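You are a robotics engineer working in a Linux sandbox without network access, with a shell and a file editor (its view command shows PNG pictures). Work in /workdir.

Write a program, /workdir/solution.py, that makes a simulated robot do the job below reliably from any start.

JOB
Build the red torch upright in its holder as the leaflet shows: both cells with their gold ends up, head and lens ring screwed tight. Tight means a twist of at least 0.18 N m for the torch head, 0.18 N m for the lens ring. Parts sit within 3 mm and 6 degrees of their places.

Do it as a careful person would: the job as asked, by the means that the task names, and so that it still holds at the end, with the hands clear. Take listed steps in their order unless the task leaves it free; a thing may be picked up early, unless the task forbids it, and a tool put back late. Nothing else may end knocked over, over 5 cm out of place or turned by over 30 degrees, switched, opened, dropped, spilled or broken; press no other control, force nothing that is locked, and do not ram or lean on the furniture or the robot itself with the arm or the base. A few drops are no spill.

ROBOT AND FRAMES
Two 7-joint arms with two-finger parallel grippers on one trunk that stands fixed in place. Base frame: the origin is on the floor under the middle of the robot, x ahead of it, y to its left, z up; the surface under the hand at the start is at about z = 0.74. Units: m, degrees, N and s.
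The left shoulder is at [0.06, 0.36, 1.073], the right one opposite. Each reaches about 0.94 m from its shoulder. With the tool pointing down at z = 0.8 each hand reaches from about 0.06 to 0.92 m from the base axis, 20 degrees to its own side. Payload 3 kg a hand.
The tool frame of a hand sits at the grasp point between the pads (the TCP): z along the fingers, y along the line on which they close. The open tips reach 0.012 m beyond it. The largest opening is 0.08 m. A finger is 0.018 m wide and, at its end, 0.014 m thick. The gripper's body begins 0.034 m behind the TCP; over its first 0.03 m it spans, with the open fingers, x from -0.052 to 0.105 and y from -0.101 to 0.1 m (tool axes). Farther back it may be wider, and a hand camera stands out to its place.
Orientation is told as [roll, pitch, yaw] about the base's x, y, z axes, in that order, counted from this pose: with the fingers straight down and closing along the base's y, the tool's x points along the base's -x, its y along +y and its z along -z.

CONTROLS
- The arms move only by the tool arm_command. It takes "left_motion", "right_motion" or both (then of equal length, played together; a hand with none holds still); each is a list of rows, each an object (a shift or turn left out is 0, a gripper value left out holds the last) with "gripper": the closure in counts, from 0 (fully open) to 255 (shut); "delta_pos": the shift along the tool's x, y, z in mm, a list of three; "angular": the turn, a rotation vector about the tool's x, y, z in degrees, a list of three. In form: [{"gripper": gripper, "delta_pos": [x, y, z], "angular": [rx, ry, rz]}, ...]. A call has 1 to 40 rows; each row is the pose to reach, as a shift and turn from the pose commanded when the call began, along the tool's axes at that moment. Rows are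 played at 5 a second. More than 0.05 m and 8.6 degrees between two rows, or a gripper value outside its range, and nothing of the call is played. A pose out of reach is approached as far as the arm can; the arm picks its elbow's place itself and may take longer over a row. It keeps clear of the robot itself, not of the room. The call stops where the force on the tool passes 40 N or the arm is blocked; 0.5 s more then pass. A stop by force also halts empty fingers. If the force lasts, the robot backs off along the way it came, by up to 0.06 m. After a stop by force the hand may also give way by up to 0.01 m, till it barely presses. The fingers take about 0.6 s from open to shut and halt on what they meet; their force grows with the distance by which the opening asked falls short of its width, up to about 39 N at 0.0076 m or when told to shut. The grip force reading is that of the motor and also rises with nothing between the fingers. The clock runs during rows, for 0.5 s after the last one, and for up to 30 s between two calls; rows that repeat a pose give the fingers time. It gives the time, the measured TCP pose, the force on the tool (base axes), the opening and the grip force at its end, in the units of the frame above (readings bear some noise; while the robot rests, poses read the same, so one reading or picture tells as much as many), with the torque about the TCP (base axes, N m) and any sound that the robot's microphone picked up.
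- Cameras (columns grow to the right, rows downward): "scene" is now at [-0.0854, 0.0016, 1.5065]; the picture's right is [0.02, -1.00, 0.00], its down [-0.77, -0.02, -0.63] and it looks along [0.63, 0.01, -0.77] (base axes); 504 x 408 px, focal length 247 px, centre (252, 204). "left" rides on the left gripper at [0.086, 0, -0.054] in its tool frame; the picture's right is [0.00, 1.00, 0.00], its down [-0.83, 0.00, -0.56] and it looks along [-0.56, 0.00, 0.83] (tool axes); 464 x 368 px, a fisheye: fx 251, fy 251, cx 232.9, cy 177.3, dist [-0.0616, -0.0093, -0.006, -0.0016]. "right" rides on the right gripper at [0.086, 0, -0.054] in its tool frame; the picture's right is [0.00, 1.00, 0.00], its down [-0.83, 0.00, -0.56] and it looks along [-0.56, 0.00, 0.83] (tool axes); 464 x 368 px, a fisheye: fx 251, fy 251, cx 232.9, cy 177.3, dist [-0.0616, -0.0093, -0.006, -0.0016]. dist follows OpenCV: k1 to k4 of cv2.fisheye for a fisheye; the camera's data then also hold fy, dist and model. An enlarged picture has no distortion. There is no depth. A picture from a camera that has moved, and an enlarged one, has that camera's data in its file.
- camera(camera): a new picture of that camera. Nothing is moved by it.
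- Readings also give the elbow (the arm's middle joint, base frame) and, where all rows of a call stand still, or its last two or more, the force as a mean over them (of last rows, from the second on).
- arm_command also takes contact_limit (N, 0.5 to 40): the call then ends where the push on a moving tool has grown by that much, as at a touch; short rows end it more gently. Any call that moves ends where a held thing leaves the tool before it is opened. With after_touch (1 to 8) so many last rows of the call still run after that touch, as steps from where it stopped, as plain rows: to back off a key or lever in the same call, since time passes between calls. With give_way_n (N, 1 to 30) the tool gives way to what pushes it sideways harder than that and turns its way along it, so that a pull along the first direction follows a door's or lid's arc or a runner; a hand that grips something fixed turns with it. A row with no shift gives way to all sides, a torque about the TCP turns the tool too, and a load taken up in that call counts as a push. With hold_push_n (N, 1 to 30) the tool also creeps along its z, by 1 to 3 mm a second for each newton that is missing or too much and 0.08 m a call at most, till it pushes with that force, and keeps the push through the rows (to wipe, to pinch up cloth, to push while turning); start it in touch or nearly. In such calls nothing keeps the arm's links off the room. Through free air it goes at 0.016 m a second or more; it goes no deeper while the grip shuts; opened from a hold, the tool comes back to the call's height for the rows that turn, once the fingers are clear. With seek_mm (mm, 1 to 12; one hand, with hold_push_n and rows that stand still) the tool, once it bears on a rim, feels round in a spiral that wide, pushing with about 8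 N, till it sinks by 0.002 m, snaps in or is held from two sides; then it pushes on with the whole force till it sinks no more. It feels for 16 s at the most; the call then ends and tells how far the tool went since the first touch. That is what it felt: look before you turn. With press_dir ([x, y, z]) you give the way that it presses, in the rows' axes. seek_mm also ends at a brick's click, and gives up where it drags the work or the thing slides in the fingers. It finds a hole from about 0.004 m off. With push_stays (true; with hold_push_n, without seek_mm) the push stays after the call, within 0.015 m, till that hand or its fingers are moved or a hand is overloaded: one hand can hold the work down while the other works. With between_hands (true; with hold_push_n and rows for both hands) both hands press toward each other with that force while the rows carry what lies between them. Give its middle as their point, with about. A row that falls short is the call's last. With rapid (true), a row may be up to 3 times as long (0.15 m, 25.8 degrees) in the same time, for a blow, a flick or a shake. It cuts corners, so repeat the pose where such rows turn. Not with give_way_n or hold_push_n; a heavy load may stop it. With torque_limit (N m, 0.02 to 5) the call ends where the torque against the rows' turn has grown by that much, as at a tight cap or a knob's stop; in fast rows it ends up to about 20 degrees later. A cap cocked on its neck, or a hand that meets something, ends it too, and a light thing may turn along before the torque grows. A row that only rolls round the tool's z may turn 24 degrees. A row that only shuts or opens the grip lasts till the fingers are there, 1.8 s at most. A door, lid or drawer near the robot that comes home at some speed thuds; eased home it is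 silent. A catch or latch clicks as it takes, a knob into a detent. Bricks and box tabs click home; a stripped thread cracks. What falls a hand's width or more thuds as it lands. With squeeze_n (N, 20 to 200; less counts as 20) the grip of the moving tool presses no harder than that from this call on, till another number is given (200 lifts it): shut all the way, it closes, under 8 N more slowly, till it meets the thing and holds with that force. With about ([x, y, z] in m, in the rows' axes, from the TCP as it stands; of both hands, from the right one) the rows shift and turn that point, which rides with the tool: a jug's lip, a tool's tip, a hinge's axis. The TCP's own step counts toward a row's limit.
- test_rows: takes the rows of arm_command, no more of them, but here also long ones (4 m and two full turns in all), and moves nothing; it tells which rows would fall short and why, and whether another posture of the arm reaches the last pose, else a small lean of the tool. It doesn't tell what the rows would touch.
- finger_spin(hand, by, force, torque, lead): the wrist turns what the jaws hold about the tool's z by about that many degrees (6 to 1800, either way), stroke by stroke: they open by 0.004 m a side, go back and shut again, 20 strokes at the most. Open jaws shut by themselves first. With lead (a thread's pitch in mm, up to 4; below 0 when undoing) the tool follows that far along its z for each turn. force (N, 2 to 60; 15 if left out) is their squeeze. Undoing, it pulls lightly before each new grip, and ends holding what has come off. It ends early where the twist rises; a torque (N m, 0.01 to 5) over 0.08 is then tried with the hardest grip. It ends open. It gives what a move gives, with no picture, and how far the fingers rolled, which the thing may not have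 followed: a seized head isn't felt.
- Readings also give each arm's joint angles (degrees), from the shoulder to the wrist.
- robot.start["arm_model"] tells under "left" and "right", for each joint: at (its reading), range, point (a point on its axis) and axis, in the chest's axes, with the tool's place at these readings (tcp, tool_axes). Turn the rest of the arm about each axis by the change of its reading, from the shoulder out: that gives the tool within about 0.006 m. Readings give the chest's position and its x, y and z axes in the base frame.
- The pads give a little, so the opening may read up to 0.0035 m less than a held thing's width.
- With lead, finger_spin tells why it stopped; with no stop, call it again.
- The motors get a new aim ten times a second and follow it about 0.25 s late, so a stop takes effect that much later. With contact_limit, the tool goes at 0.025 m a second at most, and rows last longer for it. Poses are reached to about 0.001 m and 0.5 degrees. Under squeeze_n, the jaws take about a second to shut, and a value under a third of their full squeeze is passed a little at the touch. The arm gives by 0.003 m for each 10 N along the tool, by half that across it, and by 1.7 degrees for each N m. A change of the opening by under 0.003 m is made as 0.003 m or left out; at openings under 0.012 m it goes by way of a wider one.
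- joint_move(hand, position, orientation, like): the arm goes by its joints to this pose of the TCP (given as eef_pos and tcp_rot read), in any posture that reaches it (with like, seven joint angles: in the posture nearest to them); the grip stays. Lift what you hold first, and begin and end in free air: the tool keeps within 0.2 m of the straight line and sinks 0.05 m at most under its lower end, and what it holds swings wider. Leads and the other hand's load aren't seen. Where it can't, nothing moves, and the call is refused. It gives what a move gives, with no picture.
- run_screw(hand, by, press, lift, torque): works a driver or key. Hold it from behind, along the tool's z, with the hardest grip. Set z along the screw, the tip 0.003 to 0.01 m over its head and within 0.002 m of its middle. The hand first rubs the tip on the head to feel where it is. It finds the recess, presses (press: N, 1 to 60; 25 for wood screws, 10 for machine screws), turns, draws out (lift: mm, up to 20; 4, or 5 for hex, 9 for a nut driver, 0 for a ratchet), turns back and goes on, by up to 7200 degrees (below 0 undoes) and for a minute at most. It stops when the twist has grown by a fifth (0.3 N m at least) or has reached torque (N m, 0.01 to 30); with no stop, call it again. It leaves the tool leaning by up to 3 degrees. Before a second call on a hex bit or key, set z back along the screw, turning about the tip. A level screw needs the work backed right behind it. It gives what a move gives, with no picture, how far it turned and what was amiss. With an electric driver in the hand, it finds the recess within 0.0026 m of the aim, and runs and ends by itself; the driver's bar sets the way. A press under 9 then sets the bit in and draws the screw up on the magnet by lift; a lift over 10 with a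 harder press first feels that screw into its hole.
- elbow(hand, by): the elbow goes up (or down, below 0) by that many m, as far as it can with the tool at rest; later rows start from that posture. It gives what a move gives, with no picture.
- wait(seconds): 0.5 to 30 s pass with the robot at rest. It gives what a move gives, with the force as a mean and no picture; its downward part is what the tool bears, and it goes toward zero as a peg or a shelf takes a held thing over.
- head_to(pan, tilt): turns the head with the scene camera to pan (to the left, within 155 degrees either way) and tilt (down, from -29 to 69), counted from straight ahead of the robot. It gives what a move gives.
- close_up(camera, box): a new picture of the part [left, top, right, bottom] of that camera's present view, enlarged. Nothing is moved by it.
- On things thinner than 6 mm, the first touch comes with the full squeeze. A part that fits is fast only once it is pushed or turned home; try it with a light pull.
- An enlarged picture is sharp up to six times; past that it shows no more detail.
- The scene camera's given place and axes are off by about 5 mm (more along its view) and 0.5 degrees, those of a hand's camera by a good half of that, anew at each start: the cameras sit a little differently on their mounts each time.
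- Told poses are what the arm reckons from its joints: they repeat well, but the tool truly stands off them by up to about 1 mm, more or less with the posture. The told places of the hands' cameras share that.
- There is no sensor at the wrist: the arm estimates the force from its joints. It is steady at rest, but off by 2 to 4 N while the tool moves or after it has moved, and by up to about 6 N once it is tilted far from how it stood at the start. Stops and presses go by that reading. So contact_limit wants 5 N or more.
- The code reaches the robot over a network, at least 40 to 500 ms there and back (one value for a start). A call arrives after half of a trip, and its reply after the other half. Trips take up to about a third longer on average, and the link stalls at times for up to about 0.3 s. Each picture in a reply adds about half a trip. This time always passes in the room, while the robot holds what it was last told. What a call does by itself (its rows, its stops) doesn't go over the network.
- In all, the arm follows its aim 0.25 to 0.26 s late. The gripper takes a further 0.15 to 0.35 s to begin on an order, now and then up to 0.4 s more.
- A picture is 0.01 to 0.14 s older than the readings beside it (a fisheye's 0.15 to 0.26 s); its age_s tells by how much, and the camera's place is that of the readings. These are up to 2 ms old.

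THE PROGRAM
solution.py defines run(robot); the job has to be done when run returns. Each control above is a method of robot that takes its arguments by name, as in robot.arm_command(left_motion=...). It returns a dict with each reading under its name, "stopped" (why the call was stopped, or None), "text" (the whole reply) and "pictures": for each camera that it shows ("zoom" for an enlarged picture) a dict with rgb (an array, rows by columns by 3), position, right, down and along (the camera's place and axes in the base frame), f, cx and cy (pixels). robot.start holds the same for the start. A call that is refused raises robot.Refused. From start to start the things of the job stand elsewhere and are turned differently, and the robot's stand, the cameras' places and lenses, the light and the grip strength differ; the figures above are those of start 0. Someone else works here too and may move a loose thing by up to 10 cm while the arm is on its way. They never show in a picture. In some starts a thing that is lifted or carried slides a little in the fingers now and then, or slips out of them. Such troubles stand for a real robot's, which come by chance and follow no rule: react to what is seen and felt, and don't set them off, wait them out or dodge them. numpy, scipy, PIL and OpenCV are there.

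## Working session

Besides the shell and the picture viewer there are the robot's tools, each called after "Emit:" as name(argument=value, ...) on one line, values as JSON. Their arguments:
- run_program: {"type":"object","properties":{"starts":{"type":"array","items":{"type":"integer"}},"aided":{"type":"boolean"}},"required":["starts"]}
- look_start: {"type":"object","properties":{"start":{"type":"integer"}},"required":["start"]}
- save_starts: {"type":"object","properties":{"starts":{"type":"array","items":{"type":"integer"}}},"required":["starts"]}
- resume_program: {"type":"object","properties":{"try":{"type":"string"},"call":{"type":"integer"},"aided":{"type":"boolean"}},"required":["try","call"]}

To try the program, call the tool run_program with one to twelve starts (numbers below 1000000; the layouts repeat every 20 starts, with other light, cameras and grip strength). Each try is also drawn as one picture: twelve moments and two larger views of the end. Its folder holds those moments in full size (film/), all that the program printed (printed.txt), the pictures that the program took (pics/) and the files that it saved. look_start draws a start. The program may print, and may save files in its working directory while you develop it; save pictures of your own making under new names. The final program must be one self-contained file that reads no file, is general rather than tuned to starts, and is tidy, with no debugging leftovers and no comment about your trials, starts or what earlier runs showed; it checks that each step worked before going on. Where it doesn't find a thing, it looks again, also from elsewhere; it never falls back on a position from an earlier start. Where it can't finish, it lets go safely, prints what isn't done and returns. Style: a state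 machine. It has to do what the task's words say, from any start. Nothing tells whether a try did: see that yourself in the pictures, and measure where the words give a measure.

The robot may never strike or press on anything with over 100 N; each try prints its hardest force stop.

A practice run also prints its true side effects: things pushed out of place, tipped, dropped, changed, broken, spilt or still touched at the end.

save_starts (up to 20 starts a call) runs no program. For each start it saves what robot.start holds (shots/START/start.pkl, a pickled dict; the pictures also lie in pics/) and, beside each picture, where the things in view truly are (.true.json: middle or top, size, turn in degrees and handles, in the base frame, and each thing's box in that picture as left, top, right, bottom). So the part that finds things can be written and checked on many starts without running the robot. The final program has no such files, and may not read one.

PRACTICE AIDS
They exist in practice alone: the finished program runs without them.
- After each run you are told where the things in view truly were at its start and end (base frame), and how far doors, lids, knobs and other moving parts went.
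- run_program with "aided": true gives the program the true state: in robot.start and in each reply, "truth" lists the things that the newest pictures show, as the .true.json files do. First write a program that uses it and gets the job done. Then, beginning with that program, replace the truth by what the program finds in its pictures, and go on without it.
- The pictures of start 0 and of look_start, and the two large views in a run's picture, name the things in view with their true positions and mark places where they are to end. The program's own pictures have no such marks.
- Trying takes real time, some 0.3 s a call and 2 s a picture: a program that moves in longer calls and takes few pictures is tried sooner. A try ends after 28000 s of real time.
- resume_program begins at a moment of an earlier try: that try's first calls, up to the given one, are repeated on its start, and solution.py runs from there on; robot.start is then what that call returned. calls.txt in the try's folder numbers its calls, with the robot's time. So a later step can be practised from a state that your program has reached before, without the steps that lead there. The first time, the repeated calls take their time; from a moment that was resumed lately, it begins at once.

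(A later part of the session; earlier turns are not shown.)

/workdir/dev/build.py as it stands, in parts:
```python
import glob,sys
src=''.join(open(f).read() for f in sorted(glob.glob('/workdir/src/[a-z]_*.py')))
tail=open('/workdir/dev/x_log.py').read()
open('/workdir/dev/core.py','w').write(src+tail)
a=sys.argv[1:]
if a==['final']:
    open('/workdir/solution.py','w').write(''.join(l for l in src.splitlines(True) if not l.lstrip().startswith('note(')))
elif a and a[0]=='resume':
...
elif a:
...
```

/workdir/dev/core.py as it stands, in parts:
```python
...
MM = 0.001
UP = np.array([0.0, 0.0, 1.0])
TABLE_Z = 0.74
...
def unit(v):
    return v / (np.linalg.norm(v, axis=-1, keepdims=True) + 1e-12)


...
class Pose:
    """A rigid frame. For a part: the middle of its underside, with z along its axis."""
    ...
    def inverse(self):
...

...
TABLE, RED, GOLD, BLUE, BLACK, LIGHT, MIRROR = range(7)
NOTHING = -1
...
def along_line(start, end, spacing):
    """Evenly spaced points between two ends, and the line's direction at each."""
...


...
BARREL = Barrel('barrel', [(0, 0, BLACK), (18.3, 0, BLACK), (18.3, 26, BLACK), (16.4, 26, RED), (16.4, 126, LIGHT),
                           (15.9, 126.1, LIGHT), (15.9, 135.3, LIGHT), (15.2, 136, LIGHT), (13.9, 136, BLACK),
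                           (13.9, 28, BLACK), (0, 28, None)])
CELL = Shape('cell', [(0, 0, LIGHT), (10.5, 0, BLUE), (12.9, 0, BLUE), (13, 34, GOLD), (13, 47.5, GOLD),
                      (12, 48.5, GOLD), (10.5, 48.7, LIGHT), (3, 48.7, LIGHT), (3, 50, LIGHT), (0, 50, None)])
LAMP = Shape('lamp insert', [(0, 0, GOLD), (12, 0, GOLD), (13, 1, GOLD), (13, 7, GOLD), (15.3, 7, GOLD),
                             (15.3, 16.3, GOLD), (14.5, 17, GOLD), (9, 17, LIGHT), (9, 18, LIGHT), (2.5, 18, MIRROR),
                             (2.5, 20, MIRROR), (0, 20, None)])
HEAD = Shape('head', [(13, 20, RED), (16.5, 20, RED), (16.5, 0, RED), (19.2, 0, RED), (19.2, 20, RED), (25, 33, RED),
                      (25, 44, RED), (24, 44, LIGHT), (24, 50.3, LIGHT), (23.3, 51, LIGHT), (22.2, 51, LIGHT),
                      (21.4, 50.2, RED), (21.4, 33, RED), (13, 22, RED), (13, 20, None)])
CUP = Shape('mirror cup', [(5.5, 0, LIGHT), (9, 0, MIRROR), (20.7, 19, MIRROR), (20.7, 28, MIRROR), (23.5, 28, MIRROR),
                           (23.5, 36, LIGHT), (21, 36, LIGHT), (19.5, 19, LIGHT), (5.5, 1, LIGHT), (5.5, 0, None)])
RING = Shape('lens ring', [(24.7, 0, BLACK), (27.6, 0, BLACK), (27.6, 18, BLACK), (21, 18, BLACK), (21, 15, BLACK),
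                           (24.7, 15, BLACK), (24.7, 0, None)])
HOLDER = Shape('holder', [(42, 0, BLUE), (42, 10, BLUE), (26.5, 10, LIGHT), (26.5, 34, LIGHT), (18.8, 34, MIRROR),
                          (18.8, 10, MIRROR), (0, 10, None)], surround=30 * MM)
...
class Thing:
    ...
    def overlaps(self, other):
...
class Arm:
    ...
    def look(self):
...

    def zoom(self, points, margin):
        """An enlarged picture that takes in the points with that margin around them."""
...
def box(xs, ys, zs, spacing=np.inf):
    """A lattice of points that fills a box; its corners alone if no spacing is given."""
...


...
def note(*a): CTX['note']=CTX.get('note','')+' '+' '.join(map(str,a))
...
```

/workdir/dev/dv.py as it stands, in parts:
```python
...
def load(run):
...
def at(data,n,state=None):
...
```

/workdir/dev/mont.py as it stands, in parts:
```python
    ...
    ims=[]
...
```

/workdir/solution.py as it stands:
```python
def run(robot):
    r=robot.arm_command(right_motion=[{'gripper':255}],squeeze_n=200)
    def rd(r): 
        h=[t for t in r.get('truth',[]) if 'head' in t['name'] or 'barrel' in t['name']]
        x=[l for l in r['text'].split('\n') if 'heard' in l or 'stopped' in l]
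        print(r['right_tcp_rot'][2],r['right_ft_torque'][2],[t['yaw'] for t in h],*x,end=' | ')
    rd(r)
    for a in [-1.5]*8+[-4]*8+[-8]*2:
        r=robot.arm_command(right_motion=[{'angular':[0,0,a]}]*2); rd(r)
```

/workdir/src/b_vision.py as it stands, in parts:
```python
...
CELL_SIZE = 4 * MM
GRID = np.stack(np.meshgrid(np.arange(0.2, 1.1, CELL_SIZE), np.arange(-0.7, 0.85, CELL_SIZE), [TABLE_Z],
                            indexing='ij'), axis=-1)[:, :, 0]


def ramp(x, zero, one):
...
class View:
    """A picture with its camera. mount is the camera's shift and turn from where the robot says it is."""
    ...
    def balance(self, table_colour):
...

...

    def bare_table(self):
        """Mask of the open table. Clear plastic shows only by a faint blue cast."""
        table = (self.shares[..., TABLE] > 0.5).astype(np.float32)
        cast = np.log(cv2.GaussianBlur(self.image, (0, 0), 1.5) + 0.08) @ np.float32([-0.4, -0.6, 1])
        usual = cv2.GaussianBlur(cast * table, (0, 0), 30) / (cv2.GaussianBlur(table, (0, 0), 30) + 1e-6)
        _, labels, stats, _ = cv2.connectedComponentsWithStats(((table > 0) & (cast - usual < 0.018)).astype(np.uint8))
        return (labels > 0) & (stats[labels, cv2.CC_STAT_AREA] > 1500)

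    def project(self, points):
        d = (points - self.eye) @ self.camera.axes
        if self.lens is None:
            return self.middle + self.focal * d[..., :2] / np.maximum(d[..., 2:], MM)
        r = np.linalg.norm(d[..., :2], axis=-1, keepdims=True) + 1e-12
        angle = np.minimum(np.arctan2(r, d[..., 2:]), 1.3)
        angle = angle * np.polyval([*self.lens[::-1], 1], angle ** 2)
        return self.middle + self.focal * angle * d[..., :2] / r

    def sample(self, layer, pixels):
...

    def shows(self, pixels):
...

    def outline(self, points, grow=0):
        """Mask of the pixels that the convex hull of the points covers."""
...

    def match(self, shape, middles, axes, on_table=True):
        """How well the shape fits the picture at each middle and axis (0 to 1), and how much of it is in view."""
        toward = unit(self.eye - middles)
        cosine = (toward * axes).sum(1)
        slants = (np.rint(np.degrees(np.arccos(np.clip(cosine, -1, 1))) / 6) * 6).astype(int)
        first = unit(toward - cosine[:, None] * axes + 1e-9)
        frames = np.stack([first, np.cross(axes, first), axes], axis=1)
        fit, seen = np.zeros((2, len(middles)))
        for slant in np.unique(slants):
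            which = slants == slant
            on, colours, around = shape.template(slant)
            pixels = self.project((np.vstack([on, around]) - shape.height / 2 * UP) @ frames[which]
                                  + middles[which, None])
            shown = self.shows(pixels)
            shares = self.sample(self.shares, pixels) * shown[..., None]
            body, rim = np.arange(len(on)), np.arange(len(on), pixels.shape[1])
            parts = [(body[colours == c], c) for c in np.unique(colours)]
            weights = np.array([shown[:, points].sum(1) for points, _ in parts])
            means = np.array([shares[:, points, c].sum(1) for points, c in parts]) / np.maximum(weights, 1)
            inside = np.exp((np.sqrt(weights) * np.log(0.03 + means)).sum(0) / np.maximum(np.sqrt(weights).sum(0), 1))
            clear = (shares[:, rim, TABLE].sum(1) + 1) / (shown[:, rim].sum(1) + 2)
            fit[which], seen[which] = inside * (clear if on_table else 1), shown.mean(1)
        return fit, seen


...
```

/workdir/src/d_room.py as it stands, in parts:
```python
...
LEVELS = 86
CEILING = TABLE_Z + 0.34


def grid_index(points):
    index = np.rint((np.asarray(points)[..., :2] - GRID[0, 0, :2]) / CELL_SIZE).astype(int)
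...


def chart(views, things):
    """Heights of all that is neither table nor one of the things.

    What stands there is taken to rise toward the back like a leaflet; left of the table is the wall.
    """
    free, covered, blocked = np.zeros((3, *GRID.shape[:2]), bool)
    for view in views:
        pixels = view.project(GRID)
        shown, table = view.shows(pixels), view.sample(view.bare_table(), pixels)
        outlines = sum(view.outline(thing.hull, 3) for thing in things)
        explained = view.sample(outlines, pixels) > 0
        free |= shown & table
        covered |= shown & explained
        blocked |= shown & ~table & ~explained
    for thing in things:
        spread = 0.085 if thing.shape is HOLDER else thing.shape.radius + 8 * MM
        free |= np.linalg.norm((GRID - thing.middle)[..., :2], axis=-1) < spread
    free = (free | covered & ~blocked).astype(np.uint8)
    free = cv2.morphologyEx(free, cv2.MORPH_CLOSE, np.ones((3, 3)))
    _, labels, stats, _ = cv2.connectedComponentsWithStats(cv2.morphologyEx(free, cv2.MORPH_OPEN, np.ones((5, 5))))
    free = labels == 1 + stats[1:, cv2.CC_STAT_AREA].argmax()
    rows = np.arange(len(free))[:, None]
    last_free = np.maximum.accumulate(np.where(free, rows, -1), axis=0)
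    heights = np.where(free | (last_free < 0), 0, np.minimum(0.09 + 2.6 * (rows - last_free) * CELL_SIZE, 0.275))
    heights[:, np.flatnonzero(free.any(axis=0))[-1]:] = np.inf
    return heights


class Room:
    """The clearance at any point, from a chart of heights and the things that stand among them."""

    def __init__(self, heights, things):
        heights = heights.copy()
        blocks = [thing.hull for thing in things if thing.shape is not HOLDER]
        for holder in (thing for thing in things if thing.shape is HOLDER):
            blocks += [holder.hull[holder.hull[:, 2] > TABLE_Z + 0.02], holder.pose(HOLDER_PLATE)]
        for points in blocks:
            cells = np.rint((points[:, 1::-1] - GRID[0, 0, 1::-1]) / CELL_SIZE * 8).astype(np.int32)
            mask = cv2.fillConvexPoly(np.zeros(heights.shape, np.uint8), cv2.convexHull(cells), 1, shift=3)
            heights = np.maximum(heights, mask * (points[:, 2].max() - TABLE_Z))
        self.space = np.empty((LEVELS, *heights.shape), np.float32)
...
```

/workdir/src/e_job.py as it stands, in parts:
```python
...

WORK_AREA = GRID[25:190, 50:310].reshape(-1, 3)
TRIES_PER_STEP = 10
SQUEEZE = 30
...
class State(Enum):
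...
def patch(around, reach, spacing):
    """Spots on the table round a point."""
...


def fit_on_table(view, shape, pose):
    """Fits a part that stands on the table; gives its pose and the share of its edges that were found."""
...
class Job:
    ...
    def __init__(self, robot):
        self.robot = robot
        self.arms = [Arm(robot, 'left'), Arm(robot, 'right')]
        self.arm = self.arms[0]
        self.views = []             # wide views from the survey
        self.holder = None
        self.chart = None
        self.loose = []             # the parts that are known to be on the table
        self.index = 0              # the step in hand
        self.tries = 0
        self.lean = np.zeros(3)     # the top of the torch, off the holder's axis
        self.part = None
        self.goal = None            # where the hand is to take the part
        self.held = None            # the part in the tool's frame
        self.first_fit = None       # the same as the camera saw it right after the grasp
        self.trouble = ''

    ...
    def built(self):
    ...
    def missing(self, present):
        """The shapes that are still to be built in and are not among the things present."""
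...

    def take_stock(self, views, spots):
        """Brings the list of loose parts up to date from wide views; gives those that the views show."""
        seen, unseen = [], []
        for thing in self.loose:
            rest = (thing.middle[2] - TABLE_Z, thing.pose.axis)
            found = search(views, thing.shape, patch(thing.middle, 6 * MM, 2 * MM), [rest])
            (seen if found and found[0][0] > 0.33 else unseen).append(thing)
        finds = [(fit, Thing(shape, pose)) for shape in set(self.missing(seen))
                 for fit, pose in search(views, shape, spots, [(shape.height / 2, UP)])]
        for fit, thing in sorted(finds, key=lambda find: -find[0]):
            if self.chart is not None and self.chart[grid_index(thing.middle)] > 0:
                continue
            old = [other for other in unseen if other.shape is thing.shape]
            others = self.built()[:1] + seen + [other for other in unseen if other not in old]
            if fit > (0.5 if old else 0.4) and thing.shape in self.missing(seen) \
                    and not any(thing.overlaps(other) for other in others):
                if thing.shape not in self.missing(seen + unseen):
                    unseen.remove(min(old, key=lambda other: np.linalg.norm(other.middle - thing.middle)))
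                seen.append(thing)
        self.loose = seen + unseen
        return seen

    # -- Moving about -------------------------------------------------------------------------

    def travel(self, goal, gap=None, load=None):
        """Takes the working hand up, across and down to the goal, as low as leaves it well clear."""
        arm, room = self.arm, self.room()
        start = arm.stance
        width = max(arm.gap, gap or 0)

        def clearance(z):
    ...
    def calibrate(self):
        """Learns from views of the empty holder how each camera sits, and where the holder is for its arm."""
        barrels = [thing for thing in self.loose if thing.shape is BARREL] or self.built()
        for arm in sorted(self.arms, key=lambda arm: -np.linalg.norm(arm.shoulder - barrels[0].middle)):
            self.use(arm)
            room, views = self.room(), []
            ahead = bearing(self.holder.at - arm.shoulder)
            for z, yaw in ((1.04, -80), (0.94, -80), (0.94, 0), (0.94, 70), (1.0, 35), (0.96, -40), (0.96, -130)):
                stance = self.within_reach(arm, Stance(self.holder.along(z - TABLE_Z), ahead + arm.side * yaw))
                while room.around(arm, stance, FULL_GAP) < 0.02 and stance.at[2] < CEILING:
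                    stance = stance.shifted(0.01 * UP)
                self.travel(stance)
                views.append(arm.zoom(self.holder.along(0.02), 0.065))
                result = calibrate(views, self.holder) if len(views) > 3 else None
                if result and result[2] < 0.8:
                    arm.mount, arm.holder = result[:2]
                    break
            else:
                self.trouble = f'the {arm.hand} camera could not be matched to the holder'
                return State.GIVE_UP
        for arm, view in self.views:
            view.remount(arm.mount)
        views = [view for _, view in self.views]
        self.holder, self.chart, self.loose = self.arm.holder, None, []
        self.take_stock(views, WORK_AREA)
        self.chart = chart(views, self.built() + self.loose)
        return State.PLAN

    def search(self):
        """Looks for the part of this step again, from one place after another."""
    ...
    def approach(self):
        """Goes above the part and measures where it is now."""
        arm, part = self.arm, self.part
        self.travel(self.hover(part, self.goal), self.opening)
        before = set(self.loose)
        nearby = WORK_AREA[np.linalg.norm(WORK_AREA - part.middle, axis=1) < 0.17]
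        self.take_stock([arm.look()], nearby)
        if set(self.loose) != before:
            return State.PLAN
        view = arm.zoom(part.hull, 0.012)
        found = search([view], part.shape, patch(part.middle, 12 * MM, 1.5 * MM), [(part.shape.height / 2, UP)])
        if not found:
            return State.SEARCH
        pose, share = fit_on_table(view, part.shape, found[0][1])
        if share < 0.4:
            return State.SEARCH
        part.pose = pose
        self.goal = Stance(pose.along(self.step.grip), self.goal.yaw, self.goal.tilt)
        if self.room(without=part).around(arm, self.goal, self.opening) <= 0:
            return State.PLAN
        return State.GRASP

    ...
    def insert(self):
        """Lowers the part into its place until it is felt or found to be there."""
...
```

View /workdir/view/a.png

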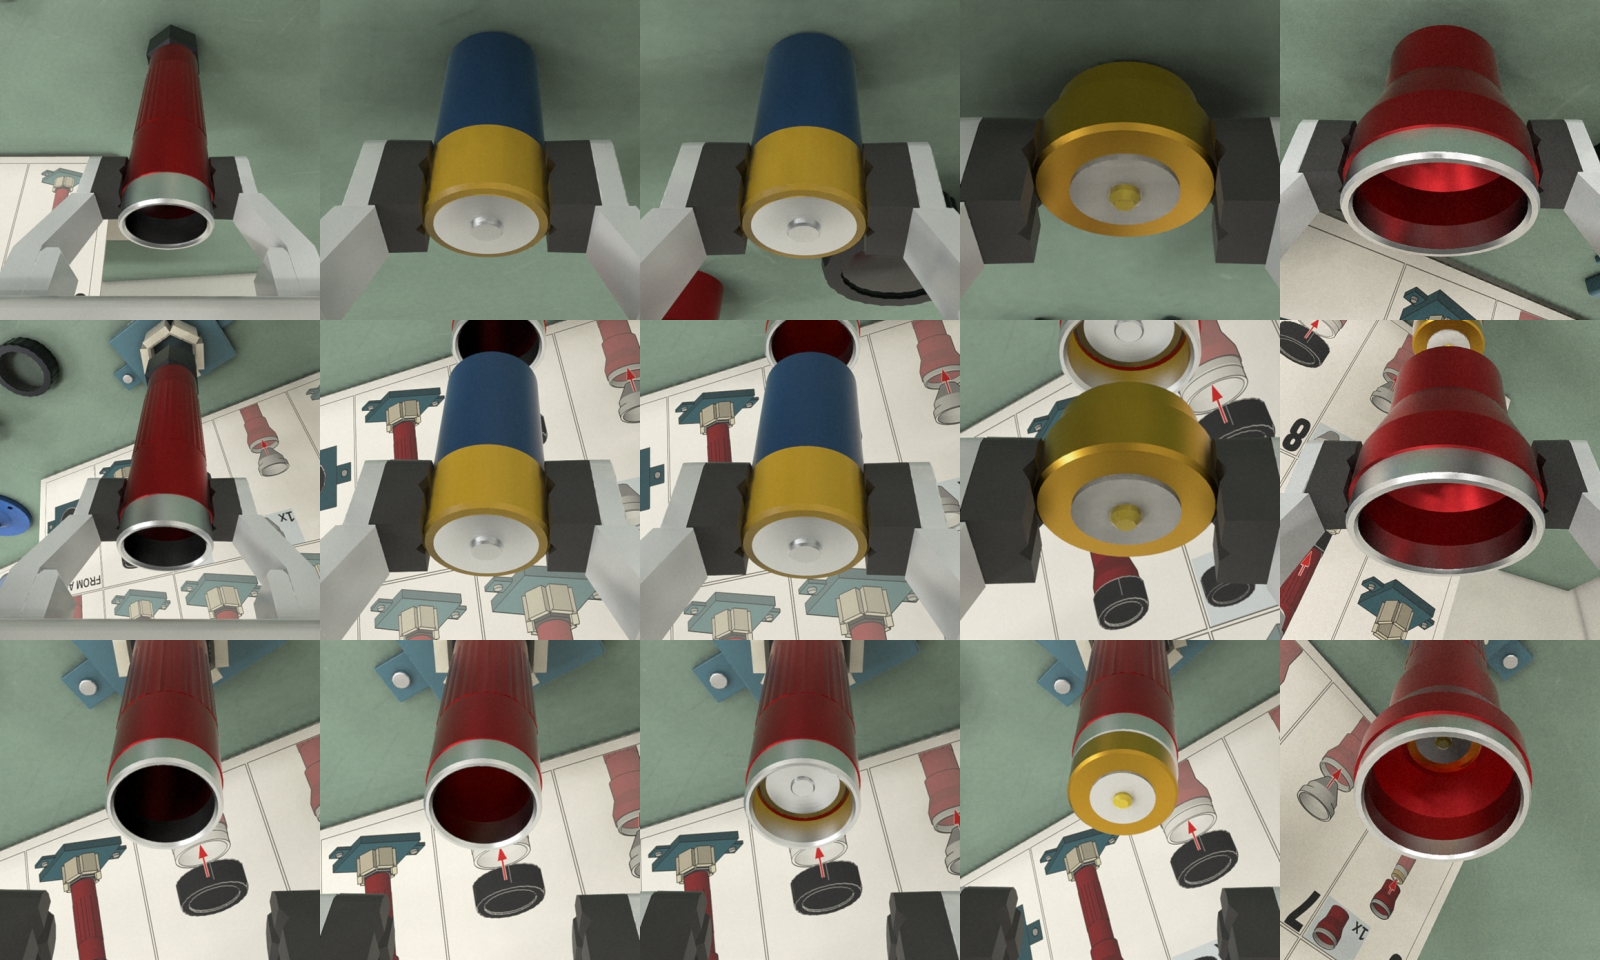

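```bash
cd /workdir && python3 - <<'E'
def sub(f,a,b):
    s=open(f).read(); assert s.count(a)==1,(f,a,s.count(a)); open(f,'w').write(s.replace(a,b))
def between(f,a,b,new):
    s=open(f).read(); i=s.index(a); j=s.index(b,i); open(f,'w').write(s[:i]+new+s[j:])
B,D,J='src/b_vision.py','src/d_room.py','src/e_job.py'
between(B,"    def bare_table(self):","    def project(",'''    def bare_table(self):
        """Mask of the open table."""
        _, labels, stats, _ = cv2.connectedComponentsWithStats((self.shares[..., TABLE] > 0.5).astype(np.uint8))
        return (labels > 0) & (stats[labels, cv2.CC_STAT_AREA] > 1500)

    def blue_cast(self):
        """How much bluer than usual the table shows at each pixel, and the mask of where it shows."""
        table = cv2.erode((self.shares[..., TABLE] > 0.5).astype(np.float32), np.ones((3, 3)))
        cast = np.log(self.image + 0.08) @ np.float32([-0.4, -0.6, 1])
        usual = cv2.GaussianBlur(cast * table, (0, 0), 20) / (cv2.GaussianBlur(table, (0, 0), 20) + 1e-6)
        return np.clip(cast - usual, -0.05, 0.05), table

''')
sub(B,"    def match(self, shape, middles, axes, on_table=True):",'''    def lacks(self, thing):
        """Whether the picture shows bare table where the thing was."""
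        toward = unit(self.eye - thing.middle)
        rays = unit(thing.middle + box(*[(-0.5, 0.5)] * 3, 0.17) * (thing.shape.radius * 2) - self.eye)
        own = thing.pose.inverse()
        colours = thing.shape.cast(own(self.eye), rays @ thing.pose.axes)[1]
        pixels = self.project(self.eye + rays[(colours != NOTHING) & (colours != MIRROR)])
        pixels = pixels[self.shows(pixels)]
        return len(pixels) > 20 and self.sample(self.shares, pixels)[:, TABLE].mean() > 0.75

    def match(self, shape, middles, axes, on_table=True):''')
sub(B,"        toward = unit(self.eye - thing.middle)\n","")
between(D,"def chart(views, things):","class Room:",'''def chart(views, things):
    """Heights of all that is neither table nor one of the things.

    What reaches to the back of the table is taken to rise like a leaflet; left of the table is the wall.
    """
    free, covered, blocked = np.zeros((3, *GRID.shape[:2]), bool)
    for view in views:
        pixels = view.project(GRID)
        shown, table = view.shows(pixels), view.sample(view.bare_table(), pixels)
        outlines = sum(view.outline(thing.hull, 3) for thing in things)
        explained = view.sample(outlines, pixels) > 0
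        free |= shown & table
        covered |= shown & explained
        blocked |= shown & ~table & ~explained
    for thing in things:
        spread = 0.085 if thing.shape is HOLDER else thing.shape.radius + 8 * MM
        free |= np.linalg.norm((GRID - thing.middle)[..., :2], axis=-1) < spread
    free = (free | covered & ~blocked).astype(np.uint8)
    free = cv2.morphologyEx(free, cv2.MORPH_CLOSE, np.ones((3, 3)))
    _, labels, stats, _ = cv2.connectedComponentsWithStats(cv2.morphologyEx(free, cv2.MORPH_OPEN, np.ones((5, 5))))
    free = labels == 1 + stats[1:, cv2.CC_STAT_AREA].argmax()
    _, labels = cv2.connectedComponents((~free).astype(np.uint8))
    rows = np.arange(len(free))[:, None]
    last_free = np.maximum.accumulate(np.where(free, rows, -1), axis=0)
    rise = np.isin(labels, labels[-1]) * np.minimum(2.6 * (rows - last_free) * CELL_SIZE, LEAFLET_HEIGHT - KIT_HEIGHT)
    heights = np.where(free | (last_free < 0), 0, KIT_HEIGHT + rise)
    heights = np.maximum(heights, KIT_HEIGHT * clear_plastic(views))
    heights[:, np.flatnonzero(free.any(axis=0))[-1]:] = np.inf
    return heights


def clear_plastic(views):
    """Mask of the place of the lantern's globe, which shows only by the blue cast that it gives the table."""
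    total, count = np.zeros((2, *GRID.shape[:2]))
    for view in views:
        cast, table = view.blue_cast()
        for height in (0.01, 0.03, 0.05, 0.07):
            pixels = view.project(GRID + height * UP)
            weight = view.shows(pixels) * view.sample(table, pixels)
            total += weight * view.sample(cast, pixels)
            count += weight
    mean = (cv2.GaussianBlur(total, (0, 0), 3) / (cv2.GaussianBlur(count, (0, 0), 3) + 2))[grid_index(WORK_AREA)]
    return (mean.max() > 0.009) & (np.linalg.norm(GRID - WORK_AREA[mean.argmax()], axis=-1) < 0.042)


''')
sub(D,"CEILING = TABLE_Z + 0.34\n","CEILING = TABLE_Z + 0.34\nKIT_HEIGHT = 0.09\nLEAFLET_HEIGHT = 0.275\n")
sub(J,"WORK_AREA = GRID[25:190, 50:310].reshape(-1, 3)\n","")
sub(B,"indexing='ij'), axis=-1)[:, :, 0]\n","indexing='ij'), axis=-1)[:, :, 0]\nWORK_AREA = GRID[25:190, 50:310].reshape(-1, 3)\n")
between(J,"    def take_stock(self, views, spots):","    # -- Moving about",'''    def take_stock(self, views, spots):
        """Strikes off the loose parts that the views show to be gone, and looks for all that are missing."""
        self.loose = [thing for thing in self.loose if not any(view.lacks(thing) for view in views)]
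        finds = []
        for shape in set(self.missing(self.loose)):
            for fit, pose in search(views, shape, spots, [(shape.height / 2, UP)]):
                thing = Thing(shape, pose)
                doubts = sum(other.shape is shape and thing.overlaps(other) for other in self.doubted)
                finds.append((fit * 0.7 ** doubts, thing))
        room = None
        for fit, thing in sorted(finds, key=lambda find: -find[0]):
            if fit < 0.4 or thing.shape not in self.missing(self.loose) \\
                    or any(thing.overlaps(other) for other in self.built()[:1] + self.loose):
                continue
            if self.chart is not None:
                room = room or self.room()
                if not any(room.clearance(along_line(thing.middle, view.eye, 4 * MM)[0]) > 0 for view in views):
                    continue
            self.loose.append(thing)

''')
sub(J,"        self.index = 0              # the step in hand\n","        self.doubted = []           # finds that a closer look did not bear out\n        self.index = 0              # the step in hand\n")
between(J,"        before = set(self.loose)\n        nearby","        part.pose = pose",'''        before = set(self.loose)
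        self.take_stock([arm.look()], WORK_AREA[np.linalg.norm(WORK_AREA - part.middle, axis=1) < 0.2])
        if set(self.loose) != before:
            return State.PLAN
        view = arm.zoom(part.hull, 0.014)
        found = search([view], part.shape, patch(part.middle, 21 * MM, 1.5 * MM), [(part.shape.height / 2, UP)])
        pose, share = fit_on_table(view, part.shape, found[0][1]) if found else (None, 0)
        note(f'fit {found[0][0]:.2f} share {share:.2f} moved {np.linalg.norm(pose.at - part.pose.at) * 1e3:.1f}' if found else 'none')
        if share < 0.4:
            self.doubted.append(part)
            return State.SEARCH
''')
sub(J,"        self.holder, self.chart, self.loose = self.arm.holder, None, []\n","        self.holder, self.chart, self.loose = self.arm.holder, None, []\n")
E
python3 dev/build.py x_log; cat > /tmp/d1.py <<'E'
import sys; sys.path.insert(0,'/workdir/dev')
from dv import *
L=pickle.load(open('runs/014_start0/log.pkl','rb'))
M={'left':L[-20]['mount'],'right':L[-1]['mount']}
def V(l):
    v=View(l['pic'],M[l['hand']]); v.balance(l['colour']); return v
things=[Thing(HOLDER,Pose(np.array([.63,.03,.74])))]+[Thing(s,Pose(np.array([x,y,.74]))) for s,x,y in((BARREL,.634,.269),(CELL,.476,-.089),(CELL,.517,.31),(LAMP,.56,.157),(CUP,.513,.041),(HEAD,.569,-.206),(RING,.563,-.098))]
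for i in (0,1,2,3,12,18,24,30,35): print(i,[int(V(L[i]).lacks(t)) for t in things[1:]])
t=time.time();h=chart([V(l) for l in L[:4]],things);print(time.time()-t)
im=cv2.applyColorMap((np.clip(h,0,.3)/.3*255).astype(np.uint8),cv2.COLORMAP_JET)[::-1,::-1]
cv2.imwrite('view/a.png',cv2.resize(im,None,fx=2,fy=2,interpolation=0))
E
python3 /tmp/d1.py
```

```text
0 [0, 0, 0, 0, 0, 0, 0]
1 [0, 0, 0, 0, 0, 0, 0]
2 [0, 0, 0, 0, 0, 0, 0]
3 [0, 0, 0, 0, 0, 0, 0]
12 [0, 0, 0, 0, 0, 0, 0]
18 [0, 0, 0, 0, 0, 0, 0]
24 [0, 0, 0, 0, 0, 0, 0]
30 [1, 1, 0, 0, 0, 0, 0]
35 [0, 1, 0, 1, 0, 0, 0]
0.40429186820983887
```

Emit:
run_program(starts=[0,1,3,4,6,8], aided=true)

```text
start 0: the program ran to its end; ended at 391 s after 109 calls; force stops 0; side effects: none; picture: runs/017_start0/film.png
truly, at the start (base frame, m): torch barrel middle [0.634, 0.269, 0.808], turned -122.0 degrees; round cell middle [0.476, -0.089, 0.765], turned -83.0 degrees; round cell middle [0.517, 0.31, 0.765], turned 32.0 degrees; lamp insert middle [0.56, 0.157, 0.75], turned 143.0 degrees; mirror cup middle [0.513, 0.041, 0.758], turned -2.0 degrees; torch head middle [0.569, -0.206, 0.765], turned -101.0 degrees; lens ring middle [0.563, -0.098, 0.749], turned -133.0 degrees; lantern globe middle [0.54, -0.325, 0.782], turned -90.0 degrees; leaflet middle [0.806, -0.037, 0.873], turned -99.0 degrees; diffuser middle [0.53, -0.43, 0.775], turned -90.0 degrees; lantern hood middle [0.69, -0.36, 0.763], turned -90.0 degrees
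truly, at the end (base frame, m): torch barrel middle [0.63, 0.03, 0.818], turned -152.0 degrees; lamp insert middle [0.63, 0.03, 0.889], turned 149.0 degrees; mirror cup middle [0.63, 0.03, 0.917], turned -4.0 degrees; torch head middle [0.63, 0.03, 0.901], turned -118.0 degrees; lens ring middle [0.63, 0.03, 0.929], turned -144.0 degrees; lantern globe middle [0.54, -0.325, 0.782], turned -90.0 degrees; diffuser middle [0.53, -0.43, 0.775], turned -90.0 degrees; thumb nut middle [0.5, -0.52, 0.748], turned -90.0 degrees; thumb nut middle [0.5, -0.58, 0.748], turned -90.0 degrees; lantern base middle [0.63, -0.55, 0.815], turned -90.0 degrees; lantern hood middle [0.69, -0.36, 0.763], turned -90.0 degrees
The torch is built.

start 1: the program ran to its end; ended at 99 s after 47 calls; force stops 0; side effects: none; picture: runs/017_start1/film.png
truly, at the start (base frame, m): torch barrel middle [0.499, -0.051, 0.808], turned -113.0 degrees; round cell middle [0.629, 0.114, 0.765], turned -12.0 degrees; round cell middle [0.695, -0.108, 0.765], turned 158.0 degrees; lamp insert middle [0.711, 0.133, 0.75], turned 90.0 degrees; mirror cup middle [0.682, 0.034, 0.758], turned -135.0 degrees; torch head middle [0.444, -0.223, 0.765], turned 7.0 degrees; lens ring middle [0.568, -0.128, 0.749], turned 21.0 degrees; lantern globe middle [0.54, -0.375, 0.782], turned -90.0 degrees; diffuser middle [0.53, -0.48, 0.775], turned -90.0 degrees; leaflet middle [0.9, 0.035, 0.873], turned -102.0 degrees; lantern hood middle [0.69, -0.41, 0.763], turned -90.0 degrees; thumb nut middle [0.5, -0.57, 0.748], turned -90.0 degrees; lantern base middle [0.63, -0.6, 0.815], turned -90.0 degrees; thumb nut middle [0.5, -0.63, 0.748], turned -90.0 degrees
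truly, at the end (base frame, m): torch barrel middle [0.499, -0.051, 0.808], turned -113.0 degrees; round cell middle [0.629, 0.114, 0.765], turned -12.0 degrees; round cell middle [0.695, -0.108, 0.765], turned 158.0 degrees; lamp insert middle [0.711, 0.133, 0.75], turned 90.0 degrees; mirror cup middle [0.682, 0.034, 0.758], turned -135.0 degrees; torch head middle [0.444, -0.223, 0.765], turned 7.0 degrees; lens ring middle [0.568, -0.128, 0.749], turned 21.0 degrees; lantern hood middle [0.69, -0.41, 0.763], turned -90.0 degrees; lantern globe middle [0.54, -0.375, 0.782], turned -90.0 degrees; leaflet middle [0.9, 0.035, 0.873], turned -102.0 degrees; diffuser middle [0.53, -0.48, 0.775], turned -90.0 degrees
Not done: the barrel was not found. Left to do: barrel, cell, cell, lamp insert, head, mirror cup, lens ring

start 3: the program ran to its end; ended at 392 s after 111 calls; force stops 0; side effects: none; picture: runs/017_start3/film.png
truly, at the start (base frame, m): torch barrel middle [0.456, 0.117, 0.808], turned 114.0 degrees; round cell middle [0.512, 0.058, 0.765], turned -5.0 degrees; round cell middle [0.708, 0.075, 0.765], turned -151.0 degrees; lamp insert middle [0.588, -0.15, 0.75], turned -111.0 degrees; mirror cup middle [0.747, -0.248, 0.758], turned -161.0 degrees; torch head middle [0.727, -0.115, 0.765], turned -168.0 degrees; lens ring middle [0.481, -0.25, 0.749], turned -114.0 degrees; lantern globe middle [0.54, -0.375, 0.782], turned -90.0 degrees; diffuser middle [0.53, -0.48, 0.775], turned -90.0 degrees; lantern hood middle [0.69, -0.41, 0.763], turned -90.0 degrees; thumb nut middle [0.5, -0.57, 0.748], turned -90.0 degrees; leaflet middle [0.932, -0.034, 0.873], turned -92.0 degrees; thumb nut middle [0.5, -0.63,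 0.748], turned -90.0 degrees; lantern base middle [0.63, -0.6, 0.815], turned -90.0 degrees
truly, at the end (base frame, m): torch barrel middle [0.63, -0.02, 0.818], turned 91.0 degrees; round cell middle [0.63, -0.02, 0.853], turned -157.0 degrees; mirror cup middle [0.63, -0.02, 0.917], turned -142.0 degrees; torch head middle [0.63, -0.02, 0.901], turned 179.0 degrees; lens ring middle [0.63, -0.02, 0.929], turned -106.0 degrees; lantern globe middle [0.54, -0.375, 0.782], turned -90.0 degrees; diffuser middle [0.53, -0.48, 0.775], turned -90.0 degrees; thumb nut middle [0.5, -0.57, 0.748], turned -90.0 degrees; thumb nut middle [0.5, -0.63, 0.748], turned -90.0 degrees; lantern hood middle [0.69, -0.41, 0.763], turned -90.0 degrees
The torch is built.

start 4: the program ran to its end; ended at 116 s after 52 calls; force stops 0; side effects: none; picture: runs/017_start4/film.png
truly, at the start (base frame, m): torch barrel middle [0.692, -0.141, 0.808], turned -75.0 degrees; round cell middle [0.67, 0.195, 0.765], turned 37.0 degrees; round cell middle [0.657, 0.013, 0.765], turned 148.0 degrees; lamp insert middle [0.463, -0.025, 0.75], turned -6.0 degrees; mirror cup middle [0.666, -0.269, 0.758], turned 162.0 degrees; torch head middle [0.545, -0.229, 0.765], turned -31.0 degrees; lens ring middle [0.391, -0.148, 0.749], turned -156.0 degrees; lantern globe middle [0.49, -0.425, 0.782], turned -90.0 degrees; diffuser middle [0.48, -0.53, 0.775], turned -90.0 degrees; lantern hood middle [0.64, -0.46, 0.763], turned -90.0 degrees; thumb nut middle [0.45, -0.62, 0.748], turned -90.0 degrees; leaflet middle [0.874, -0.08, 0.873], turned -91.0 degrees
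truly, at the end (base frame, m): torch barrel middle [0.692, -0.141, 0.808], turned -75.0 degrees; round cell middle [0.67, 0.195, 0.765], turned 37.0 degrees; round cell middle [0.657, 0.013, 0.765], turned 148.0 degrees; lamp insert middle [0.463, -0.025, 0.75], turned -6.0 degrees; mirror cup middle [0.666, -0.269, 0.758], turned 162.0 degrees; torch head middle [0.545, -0.229, 0.765], turned -31.0 degrees; lens ring middle [0.391, -0.148, 0.749], turned -156.0 degrees; leaflet middle [0.874, -0.08, 0.873], turned -91.0 degrees; lantern hood middle [0.64, -0.46, 0.763], turned -90.0 degrees; lantern globe middle [0.49, -0.425, 0.782], turned -90.0 degrees
Not done: the barrel was not found. Left to do: barrel, cell, cell, lamp insert, head, mirror cup, lens ring

start 6: the program ran to its end; ended at 98 s after 46 calls; force stops 0; side effects: none; picture: runs/017_start6/film.png
truly, at the start (base frame, m): torch barrel middle [0.62, 0.134, 0.808], turned -80.0 degrees; round cell middle [0.557, 0.221, 0.765], turned -167.0 degrees; round cell middle [0.797, 0.295, 0.765], turned 27.0 degrees; lamp insert middle [0.799, -0.074, 0.75], turned -67.0 degrees; mirror cup middle [0.716, 0.177, 0.758], turned -13.0 degrees; torch head middle [0.601, -0.123, 0.765], turned -147.0 degrees; lens ring middle [0.66, -0.217, 0.749], turned -164.0 degrees; lantern globe middle [0.64, -0.325, 0.782], turned -90.0 degrees; diffuser middle [0.63, -0.43, 0.775], turned -90.0 degrees
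truly, at the end (base frame, m): torch barrel middle [0.62, 0.134, 0.808], turned -80.0 degrees; round cell middle [0.557, 0.221, 0.765], turned -167.0 degrees; round cell middle [0.797, 0.295, 0.765], turned 27.0 degrees; lamp insert middle [0.799, -0.074, 0.75], turned -67.0 degrees; mirror cup middle [0.716, 0.177, 0.758], turned -13.0 degrees; torch head middle [0.601, -0.123, 0.765], turned -147.0 degrees; lens ring middle [0.66, -0.217, 0.749], turned -164.0 degrees; lantern globe middle [0.64, -0.325, 0.782], turned -90.0 degrees; lantern hood middle [0.79, -0.36, 0.763], turned -90.0 degrees; diffuser middle [0.63, -0.43, 0.775], turned -90.0 degrees; lantern base middle [0.73, -0.55, 0.815], turned -90.0 degrees; thumb nut middle [0.6, -0.52, 0.748], turned -90.0 degrees
Not done: the barrel was not found. Left to do: barrel, cell, cell, lamp insert, head, mirror cup, lens ring

start 8: the program ran to its end; ended at 317 s after 103 calls; force stops 0; side effects: none; picture: runs/017_start8/film.png
truly, at the start (base frame, m): torch barrel middle [0.513, 0.028, 0.808], turned 66.0 degrees; round cell middle [0.702, 0.096, 0.765], turned 33.0 degrees; round cell middle [0.688, 0.185, 0.765], turned 131.0 degrees; lamp insert middle [0.627, 0.051, 0.75], turned 59.0 degrees; mirror cup middle [0.715, -0.131, 0.758], turned 177.0 degrees; torch head middle [0.568, -0.045, 0.765], turned 92.0 degrees; lens ring middle [0.684, -0.321, 0.749], turned -175.0 degrees; lantern globe middle [0.59, -0.425, 0.782], turned -90.0 degrees; diffuser middle [0.58, -0.53, 0.775], turned -90.0 degrees; lantern hood middle [0.74, -0.46, 0.763], turned -90.0 degrees; thumb nut middle [0.55, -0.62, 0.748], turned -90.0 degrees
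truly, at the end (base frame, m): torch barrel middle [0.681, -0.07, 0.818], turned 90.0 degrees; mirror cup middle [0.715, -0.131, 0.758], turned 177.0 degrees; torch head middle [0.681, -0.07, 0.901], turned 85.0 degrees; lens ring middle [0.684, -0.321, 0.749], turned -175.0 degrees; lantern globe middle [0.59, -0.425, 0.782], turned -90.0 degrees; diffuser middle [0.58, -0.53, 0.775], turned -90.0 degrees; thumb nut middle [0.55, -0.62, 0.748], turned -90.0 degrees; thumb nut middle [0.55, -0.68, 0.748], turned -90.0 degrees; lantern hood middle [0.74, -0.46, 0.763], turned -90.0 degrees; lantern base middle [0.68, -0.65, 0.815], turned -90.0 degrees
Not done: there is no room to take the mirror cup. Left to do: mirror cup, lens ring
```

```bash
cd /workdir; for s in 1 4 6; do echo == $s; cut -c1-220 runs/017_start$s/dbg.txt | head -9; done; echo == 8; cut -c1-220 runs/017_start8/dbg.txt; echo == 3;  cut -c1-220 runs/017_start3/dbg.txt | tail -22
```

```text
== 1
3 3s SURVEY->CALIBRATE 
21 49s CALIBRATE->PLAN l [-1.4255 -0.7278  2.89  ] [ 0.6309 -0.0205  0.74  ] r [ 2.1841 -2.1062 -2.2449] [ 0.6295 -0.0201  0.74  ] missing []
21 49s PLAN->APPROACH barrel right at [ 0.5   -0.052  0.862] yaw 35 tilt 0 clear 127 spare 246
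24 65s APPROACH->SEARCH  fit 0.48 share 0.17 moved 4.9
   stock - [] + ['barrel [ 0.5   -0.052  0.808]']
31 76s PLAN->APPROACH barrel left at [ 0.5   -0.052  0.862] yaw -43 tilt 0 clear 146 spare 180
34 79s APPROACH->SEARCH  fit 0.55 share 0.19 moved 3.0
47 99s SEARCH->GIVE_UP 
47 99s GIVE_UP->END 
== 4
3 3s SURVEY->CALIBRATE 
   [13 38s arm_command] the left forearm leant on something, up to 39 N | stopped in row 16 (left hand): the arm was blocked; the commanded pose is now the measured one p[0.4484, 0.2901, 1.0979] F[-1.4, -0.5, 1.5]
   [14 42s arm_command] the left forearm leant on something, up to 18 N p[0.5849, -0.0731, 1.0394] F[0.3, 0.3, 0.9]
   [16 44s arm_command] the left forearm leant on something, up to 16 N p[0.5856, -0.0727, 0.9393] F[0.5, -0.1, 0.6]
   [18 48s arm_command] the left forearm leant on something, up to 16 N p[0.5853, -0.0724, 0.9391] F[0.3, 0.2, 0.7]
   [20 52s arm_command] the left forearm leant on something, up to 13 N p[0.5857, -0.0734, 0.9395] F[1.3, 1.1, -0.5]
21 52s CALIBRATE->PLAN l [-1.1649 -3.5145 -1.6416] [ 0.581  -0.0709  0.74  ] r [ 2.3965 -3.5557 -2.5706] [ 0.5798 -0.0684  0.74  ] missing []
   [22 66s arm_command] the left forearm leant on something, up to 30 N | stopped in row 4 (left hand): the arm was blocked; the commanded pose is now the measured one p[0.4477, 0.2931, 1.1009] F[-2.2, -0.2, 1.9]
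22 66s PLAN->APPROACH barrel right at [ 0.696 -0.144  0.862] yaw 19 tilt 0 clear 54 spare 111
== 6
3 3s SURVEY->CALIBRATE 
21 51s CALIBRATE->PLAN l [-2.4345  1.5437  2.4644] [0.7316 0.03   0.74  ] r [ 2.2999 -2.3229  1.0585] [0.7294 0.0304 0.74  ] missing []
21 51s PLAN->APPROACH barrel left at [0.62  0.132 0.862] yaw -22 tilt 0 clear 120 spare 178
24 68s APPROACH->SEARCH  fit 0.49 share 0.33 moved 4.2
   stock - [] + ['barrel [0.624 0.132 0.808]']
30 76s PLAN->APPROACH barrel left at [0.624 0.132 0.862] yaw -22 tilt 0 clear 116 spare 175
33 79s APPROACH->SEARCH  fit 0.50 share 0.37 moved 3.8
46 98s SEARCH->GIVE_UP 
46 98s GIVE_UP->END 
== 8
3 4s SURVEY->CALIBRATE 
21 58s CALIBRATE->PLAN l [ 1.6297  2.6759 -0.8847] [ 0.6801 -0.0696  0.74  ] r [ 0.7907  1.3729 -0.4971] [ 0.6803 -0.0718  0.74  ] missing []
21 58s PLAN->APPROACH barrel left at [0.512 0.028 0.862] yaw -36 tilt 0 clear 110 spare 222
24 74s APPROACH->GRASP  fit 0.51 share 0.58 moved 1.2
27 82s GRASP->CARRY gap 0.0323 held [ -0.3  -0.4 121.9] ax [ 0.1 -0.1] z 0.0 share 0.69
31 92s INSERT->CHECK gap 0.0452 held [ -1.   -0.4 121.7] ax [ 0.5 -0.1] z 10.5 share 0.69
33 94s PLAN->APPROACH cell left at [0.688 0.184 0.783] yaw -36 tilt 0 clear 44 spare 125
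36 99s APPROACH->GRASP  fit 0.93 share 0.98 moved 1.2
39 106s GRASP->CARRY gap 0.0255 held [-0.2 -0.2 42.9] ax [ 0. -0.] z 0.0 share 0.98
   [40 108s arm_command] stopped in row 4 (left hand): the held thing left the tool; the commanded pose is now the measured one p[0.6886, 0.184, 0.8548] F[-1.8, -1.4, -0.5]
40 108s CARRY->SEARCH 
   stock - [] + ['cell [0.688 0.184 0.765]']
44 115s PLAN->APPROACH cell left at [0.688 0.184 0.783] yaw -36 tilt 0 clear 44 spare 125
47 120s APPROACH->GRASP  fit 0.97 share 0.96 moved 1.7
50 127s GRASP->CARRY gap 0.0255 held [ 0.3 -0.5 43. ] ax [-0.1  0.1] z 0.0 share 0.99
54 138s INSERT->CHECK gap 0.0384 held [ 0.3 -0.6 42.9] ax [-0.   0.2] z 116.5 share 0.99
56 140s PLAN->APPROACH cell left at [0.704 0.096 0.783] yaw -32 tilt 0 clear 40 spare 81
59 143s APPROACH->GRASP  fit 0.98 share 0.98 moved 1.8
62 150s GRASP->CARRY gap 0.0255 held [ 0.1 -0.5 42.4] ax [0.  0.2] z 0.0 share 0.99
66 161s INSERT->CHECK gap 0.0384 held [ 0.3 -0.6 42.3] ax [-0.   0.3] z 117.3 share 0.99
68 162s PLAN->APPROACH lamp insert left at [0.628 0.052 0.759] yaw -78 tilt 0 clear 37 spare 127
71 167s APPROACH->GRASP  fit 0.93 share 0.97 moved 1.9
74 174s GRASP->CARRY gap 0.0296 held [-0.6 -0.6 19.6] ax [0.1 0.2] z -0.0 share 0.92
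78 184s INSERT->CHECK gap 0.0435 held [-0.7 -0.5 19.7] ax [0.1 0. ] z 140.1 share 0.92
80 185s PLAN->APPROACH head left at [ 0.568 -0.044  0.781] yaw -38 tilt 0 clear 38 spare 127
83 189s APPROACH->GRASP  fit 0.71 share 0.83 moved 0.6
86 196s GRASP->CARRY gap 0.0493 held [ 0.3 -0.5 41.4] ax [ 0.1 -0.1] z -0.0 share 0.79
89 205s INSERT->SCREW gap 0.0493 held [ 0.4 -0.3 41.4] ax [ 0.1 -0.2] z 140.7 share 0.79
   [90 283s finger_spin] fingers rolled: 1076.0 | strokes: 8 | stopped: the twist at the wrist rose to the torque asked for p[0.6797, -0.0695, 0.9199] F[-0.1, -0.1, 0.4]
94 294s PLAN->APPROACH mirror cup right at [ 0.716 -0.132  0.776] yaw 119 tilt -30 clear 14 spare 54
97 300s APPROACH->SEARCH  fit 0.54 share 0.30 moved 7.4
   stock - [] + ['mirror cup [ 0.464 -0.432  0.758]']
99 306s PLAN->APPROACH mirror cup right at [ 0.464 -0.432  0.776] yaw 40 tilt 0 clear 30 spare 360
   stock - ['mirror cup [ 0.464 -0.432  0.758]'] + []
101 312s APPROACH->PLAN 
101 312s PLAN->SEARCH 
   stock - [] + ['mirror cup [ 0.856 -0.128  0.758]']
103 316s PLAN->GIVE_UP 
103 316s GIVE_UP->END 
== 3
73 142s APPROACH->GRASP  fit 0.78 share 0.68 moved 1.8
76 147s GRASP->CARRY gap 0.0488 held [-1.  -0.3 41.1] ax [-0.  -0.1] z -0.0 share 0.77
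   [79 154s arm_command] stopped in row 10 (right hand): TOUCH p[0.63, -0.0202, 0.921] F[0.2, 0.0, 0.9]
79 154s INSERT->SCREW gap 0.0488 held [-1.  -0.3 41.1] ax [-0.1 -0.1] z 140.5 share 0.77
   [80 224s finger_spin] fingers rolled: 1000.0 | strokes: 7 p[0.6294, -0.0187, 0.9192] F[-0.8, 0.4, 0.6]
   [81 252s finger_spin] fingers rolled: 93.0 | strokes: 3 | stopped: the twist at the wrist rose to the torque asked for p[0.6291, -0.0197, 0.9187] F[-1.5, 0.2, 1.8]
83 253s PLAN->APPROACH mirror cup right at [ 0.748 -0.248  0.776] yaw 29 tilt 0 clear 30 spare 79
   stock - ['mirror cup [ 0.748 -0.248  0.758]'] + ['mirror cup [ 0.732 -0.308  0.758]']
85 257s APPROACH->PLAN 
85 257s PLAN->APPROACH mirror cup right at [ 0.732 -0.308  0.776] yaw -76 tilt -20 clear 14 spare 108
88 263s APPROACH->GRASP  fit 0.75 share 1.00 moved 10.6
91 268s GRASP->CARRY gap 0.0463 held [11.2 -0.3 34.4] ax [-19.3   0.1] z 0.0 share 0.87
95 278s INSERT->CHECK gap 0.0593 held [11.9 -0.3 33.9] ax [-19.5   0.1] z 167.3 share 0.87
97 279s PLAN->APPROACH lens ring right at [ 0.48  -0.248  0.756] yaw -25 tilt 0 clear 36 spare 331
100 283s APPROACH->GRASP  fit 0.82 share 0.62 moved 3.2
103 289s GRASP->CARRY gap 0.0554 held [-0.8  0.  16.3] ax [-0.2 -0.3] z -0.0 share 0.51
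   [106 297s arm_command] stopped in row 9 (right hand): TOUCH p[0.6306, -0.0198, 0.9398] F[-0.7, -0.4, 2.1]
106 297s INSERT->SCREW gap 0.0554 held [-0.4 -0.2 15.7] ax [ 0.2 -0.3] z 184.7 share 0.51
   [107 362s finger_spin] fingers rolled: 980.0 | strokes: 6 p[0.631, -0.0212, 0.9363] F[0.6, -0.4, 0.0]
   [108 387s finger_spin] fingers rolled: 119.0 | strokes: 3 | stopped: the twist at the wrist rose to the torque asked for p[0.631, -0.0206, 0.936] F[-1.2, -0.9, 0.3]
110 388s CHECK->FINISH 
111 392s FINISH->END 
```

```bash
cd /workdir && cat > /tmp/d1.py <<'E'
import sys; sys.path.insert(0,'/workdir/dev')
from dv import *
D=load('017_start4')
print(D['start']['left_elbow'],D['start']['left_joint angles'],D['start']['left_eef_pos'])
for n,name,kw,r in D['rec'][:26]:
    if 'left_motion' in kw: print(n,len(kw['left_motion']),r['left_eef_pos'],r['left_tcp_rot'],r['left_elbow'],r['left_joint angles'])
for s in (0,1,3,6,8):
    D=load(f'017_start{s}'); e=np.array([r['left_elbow'] for n,name,kw,r in D['rec'] if 'left_elbow' in r]); j,_=at(D,21)
    print(s,e.min(0),e.max(0),'wall',GRID[0,np.isinf(j.chart[0]).argmax(),1])
D=load('017_start4');j,_=at(D,21);print('wall',GRID[0,np.isinf(j.chart[0]).argmax(),1])
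E
python3 /tmp/d1.py; ls runs/017_start4/film; cd runs/017_start4/film; python3 /workdir/dev/mont.py /workdir/view/a.png 3 504 $(ls | head -6)
```

```text
[0.1539, 0.325, 1.3839] [16.0, 3.4, 5.5, 121.6, -0.3, 55.0, 21.7] [0.5725, 0.1586, 1.0243]
1 13 [0.6392, 0.2009, 1.1015] [0.1, 11.8, -90.2] [0.192, 0.3221, 1.369] [11.7, 10.2, 7.5, 100.5, -13.1, 73.5, -66.8]
5 10 [0.5831, -0.0726, 1.0395] [-0.2, 0.4, -119.3] [0.2402, 0.2511, 1.3231] [23.6, 25.9, 19.6, 88.8, -9.5, 67.1, -74.2]
7 5 [0.5834, -0.0722, 0.9404] [0.0, -0.1, -119.3] [0.2621, 0.2422, 1.3008] [23.7, 31.6, 18.6, 95.2, -11.7, 55.0, -72.8]
9 13 [0.583, -0.071, 0.9413] [-0.1, -0.1, -39.7] [0.245, 0.223, 1.3049] [34.4, 30.1, 6.0, 95.7, -3.6, 54.2, 2.0]
11 11 [0.583, -0.0713, 0.9408] [0.0, 0.0, 30.4] [0.2283, 0.203, 1.305] [45.7, 30.3, -7.2, 95.6, 4.5, 54.3, 67.2]
13 17 [0.4484, 0.2901, 1.0979] [-0.3, 0.1, 5.2] [-0.0032, 0.4338, 1.385] [32.5, -30.3, -20.1, 142.8, -10.5, 66.2, 24.5]
22 5 [0.4477, 0.2931, 1.1009] [-0.1, 0.2, 4.9] [-0.006, 0.424, 1.3859] [28.8, -29.8, -16.9, 142.5, -9.0, 66.7, 22.5]
26 4 [0.4372, 0.3225, 1.0997] [0.4, 0.3, 3.1] [-0.0229, 0.4309, 1.3812] [26.9, -32.9, -18.7, 144.6, -11.1, 67.7, 18.4]
0 [-0.0551  0.181   1.276 ] [0.2832 0.3972 1.3789] wall 0.6360000000000012
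1 [-0.0509  0.2071  1.2911] [0.2741 0.4591 1.398 ] wall 0.5880000000000012
3 [-0.0559  0.2089  1.209 ] [0.318 0.449 1.388] wall 0.5840000000000012
6 [-0.0559  0.2182  1.238 ] [0.323  0.402  1.3981] wall 0.6360000000000012
8 [-0.0549  0.1891  1.208 ] [0.3331 0.341  1.3932] wall 0.5360000000000011
wall 0.5400000000000011
00_0s.png
01_21s.png
02_33s.png
03_42s.png
04_48s.png
05_66s.png
06_76s.png
07_82s.png
08_88s.png
09_95s.png
10_110s.png
11_116s.png
```

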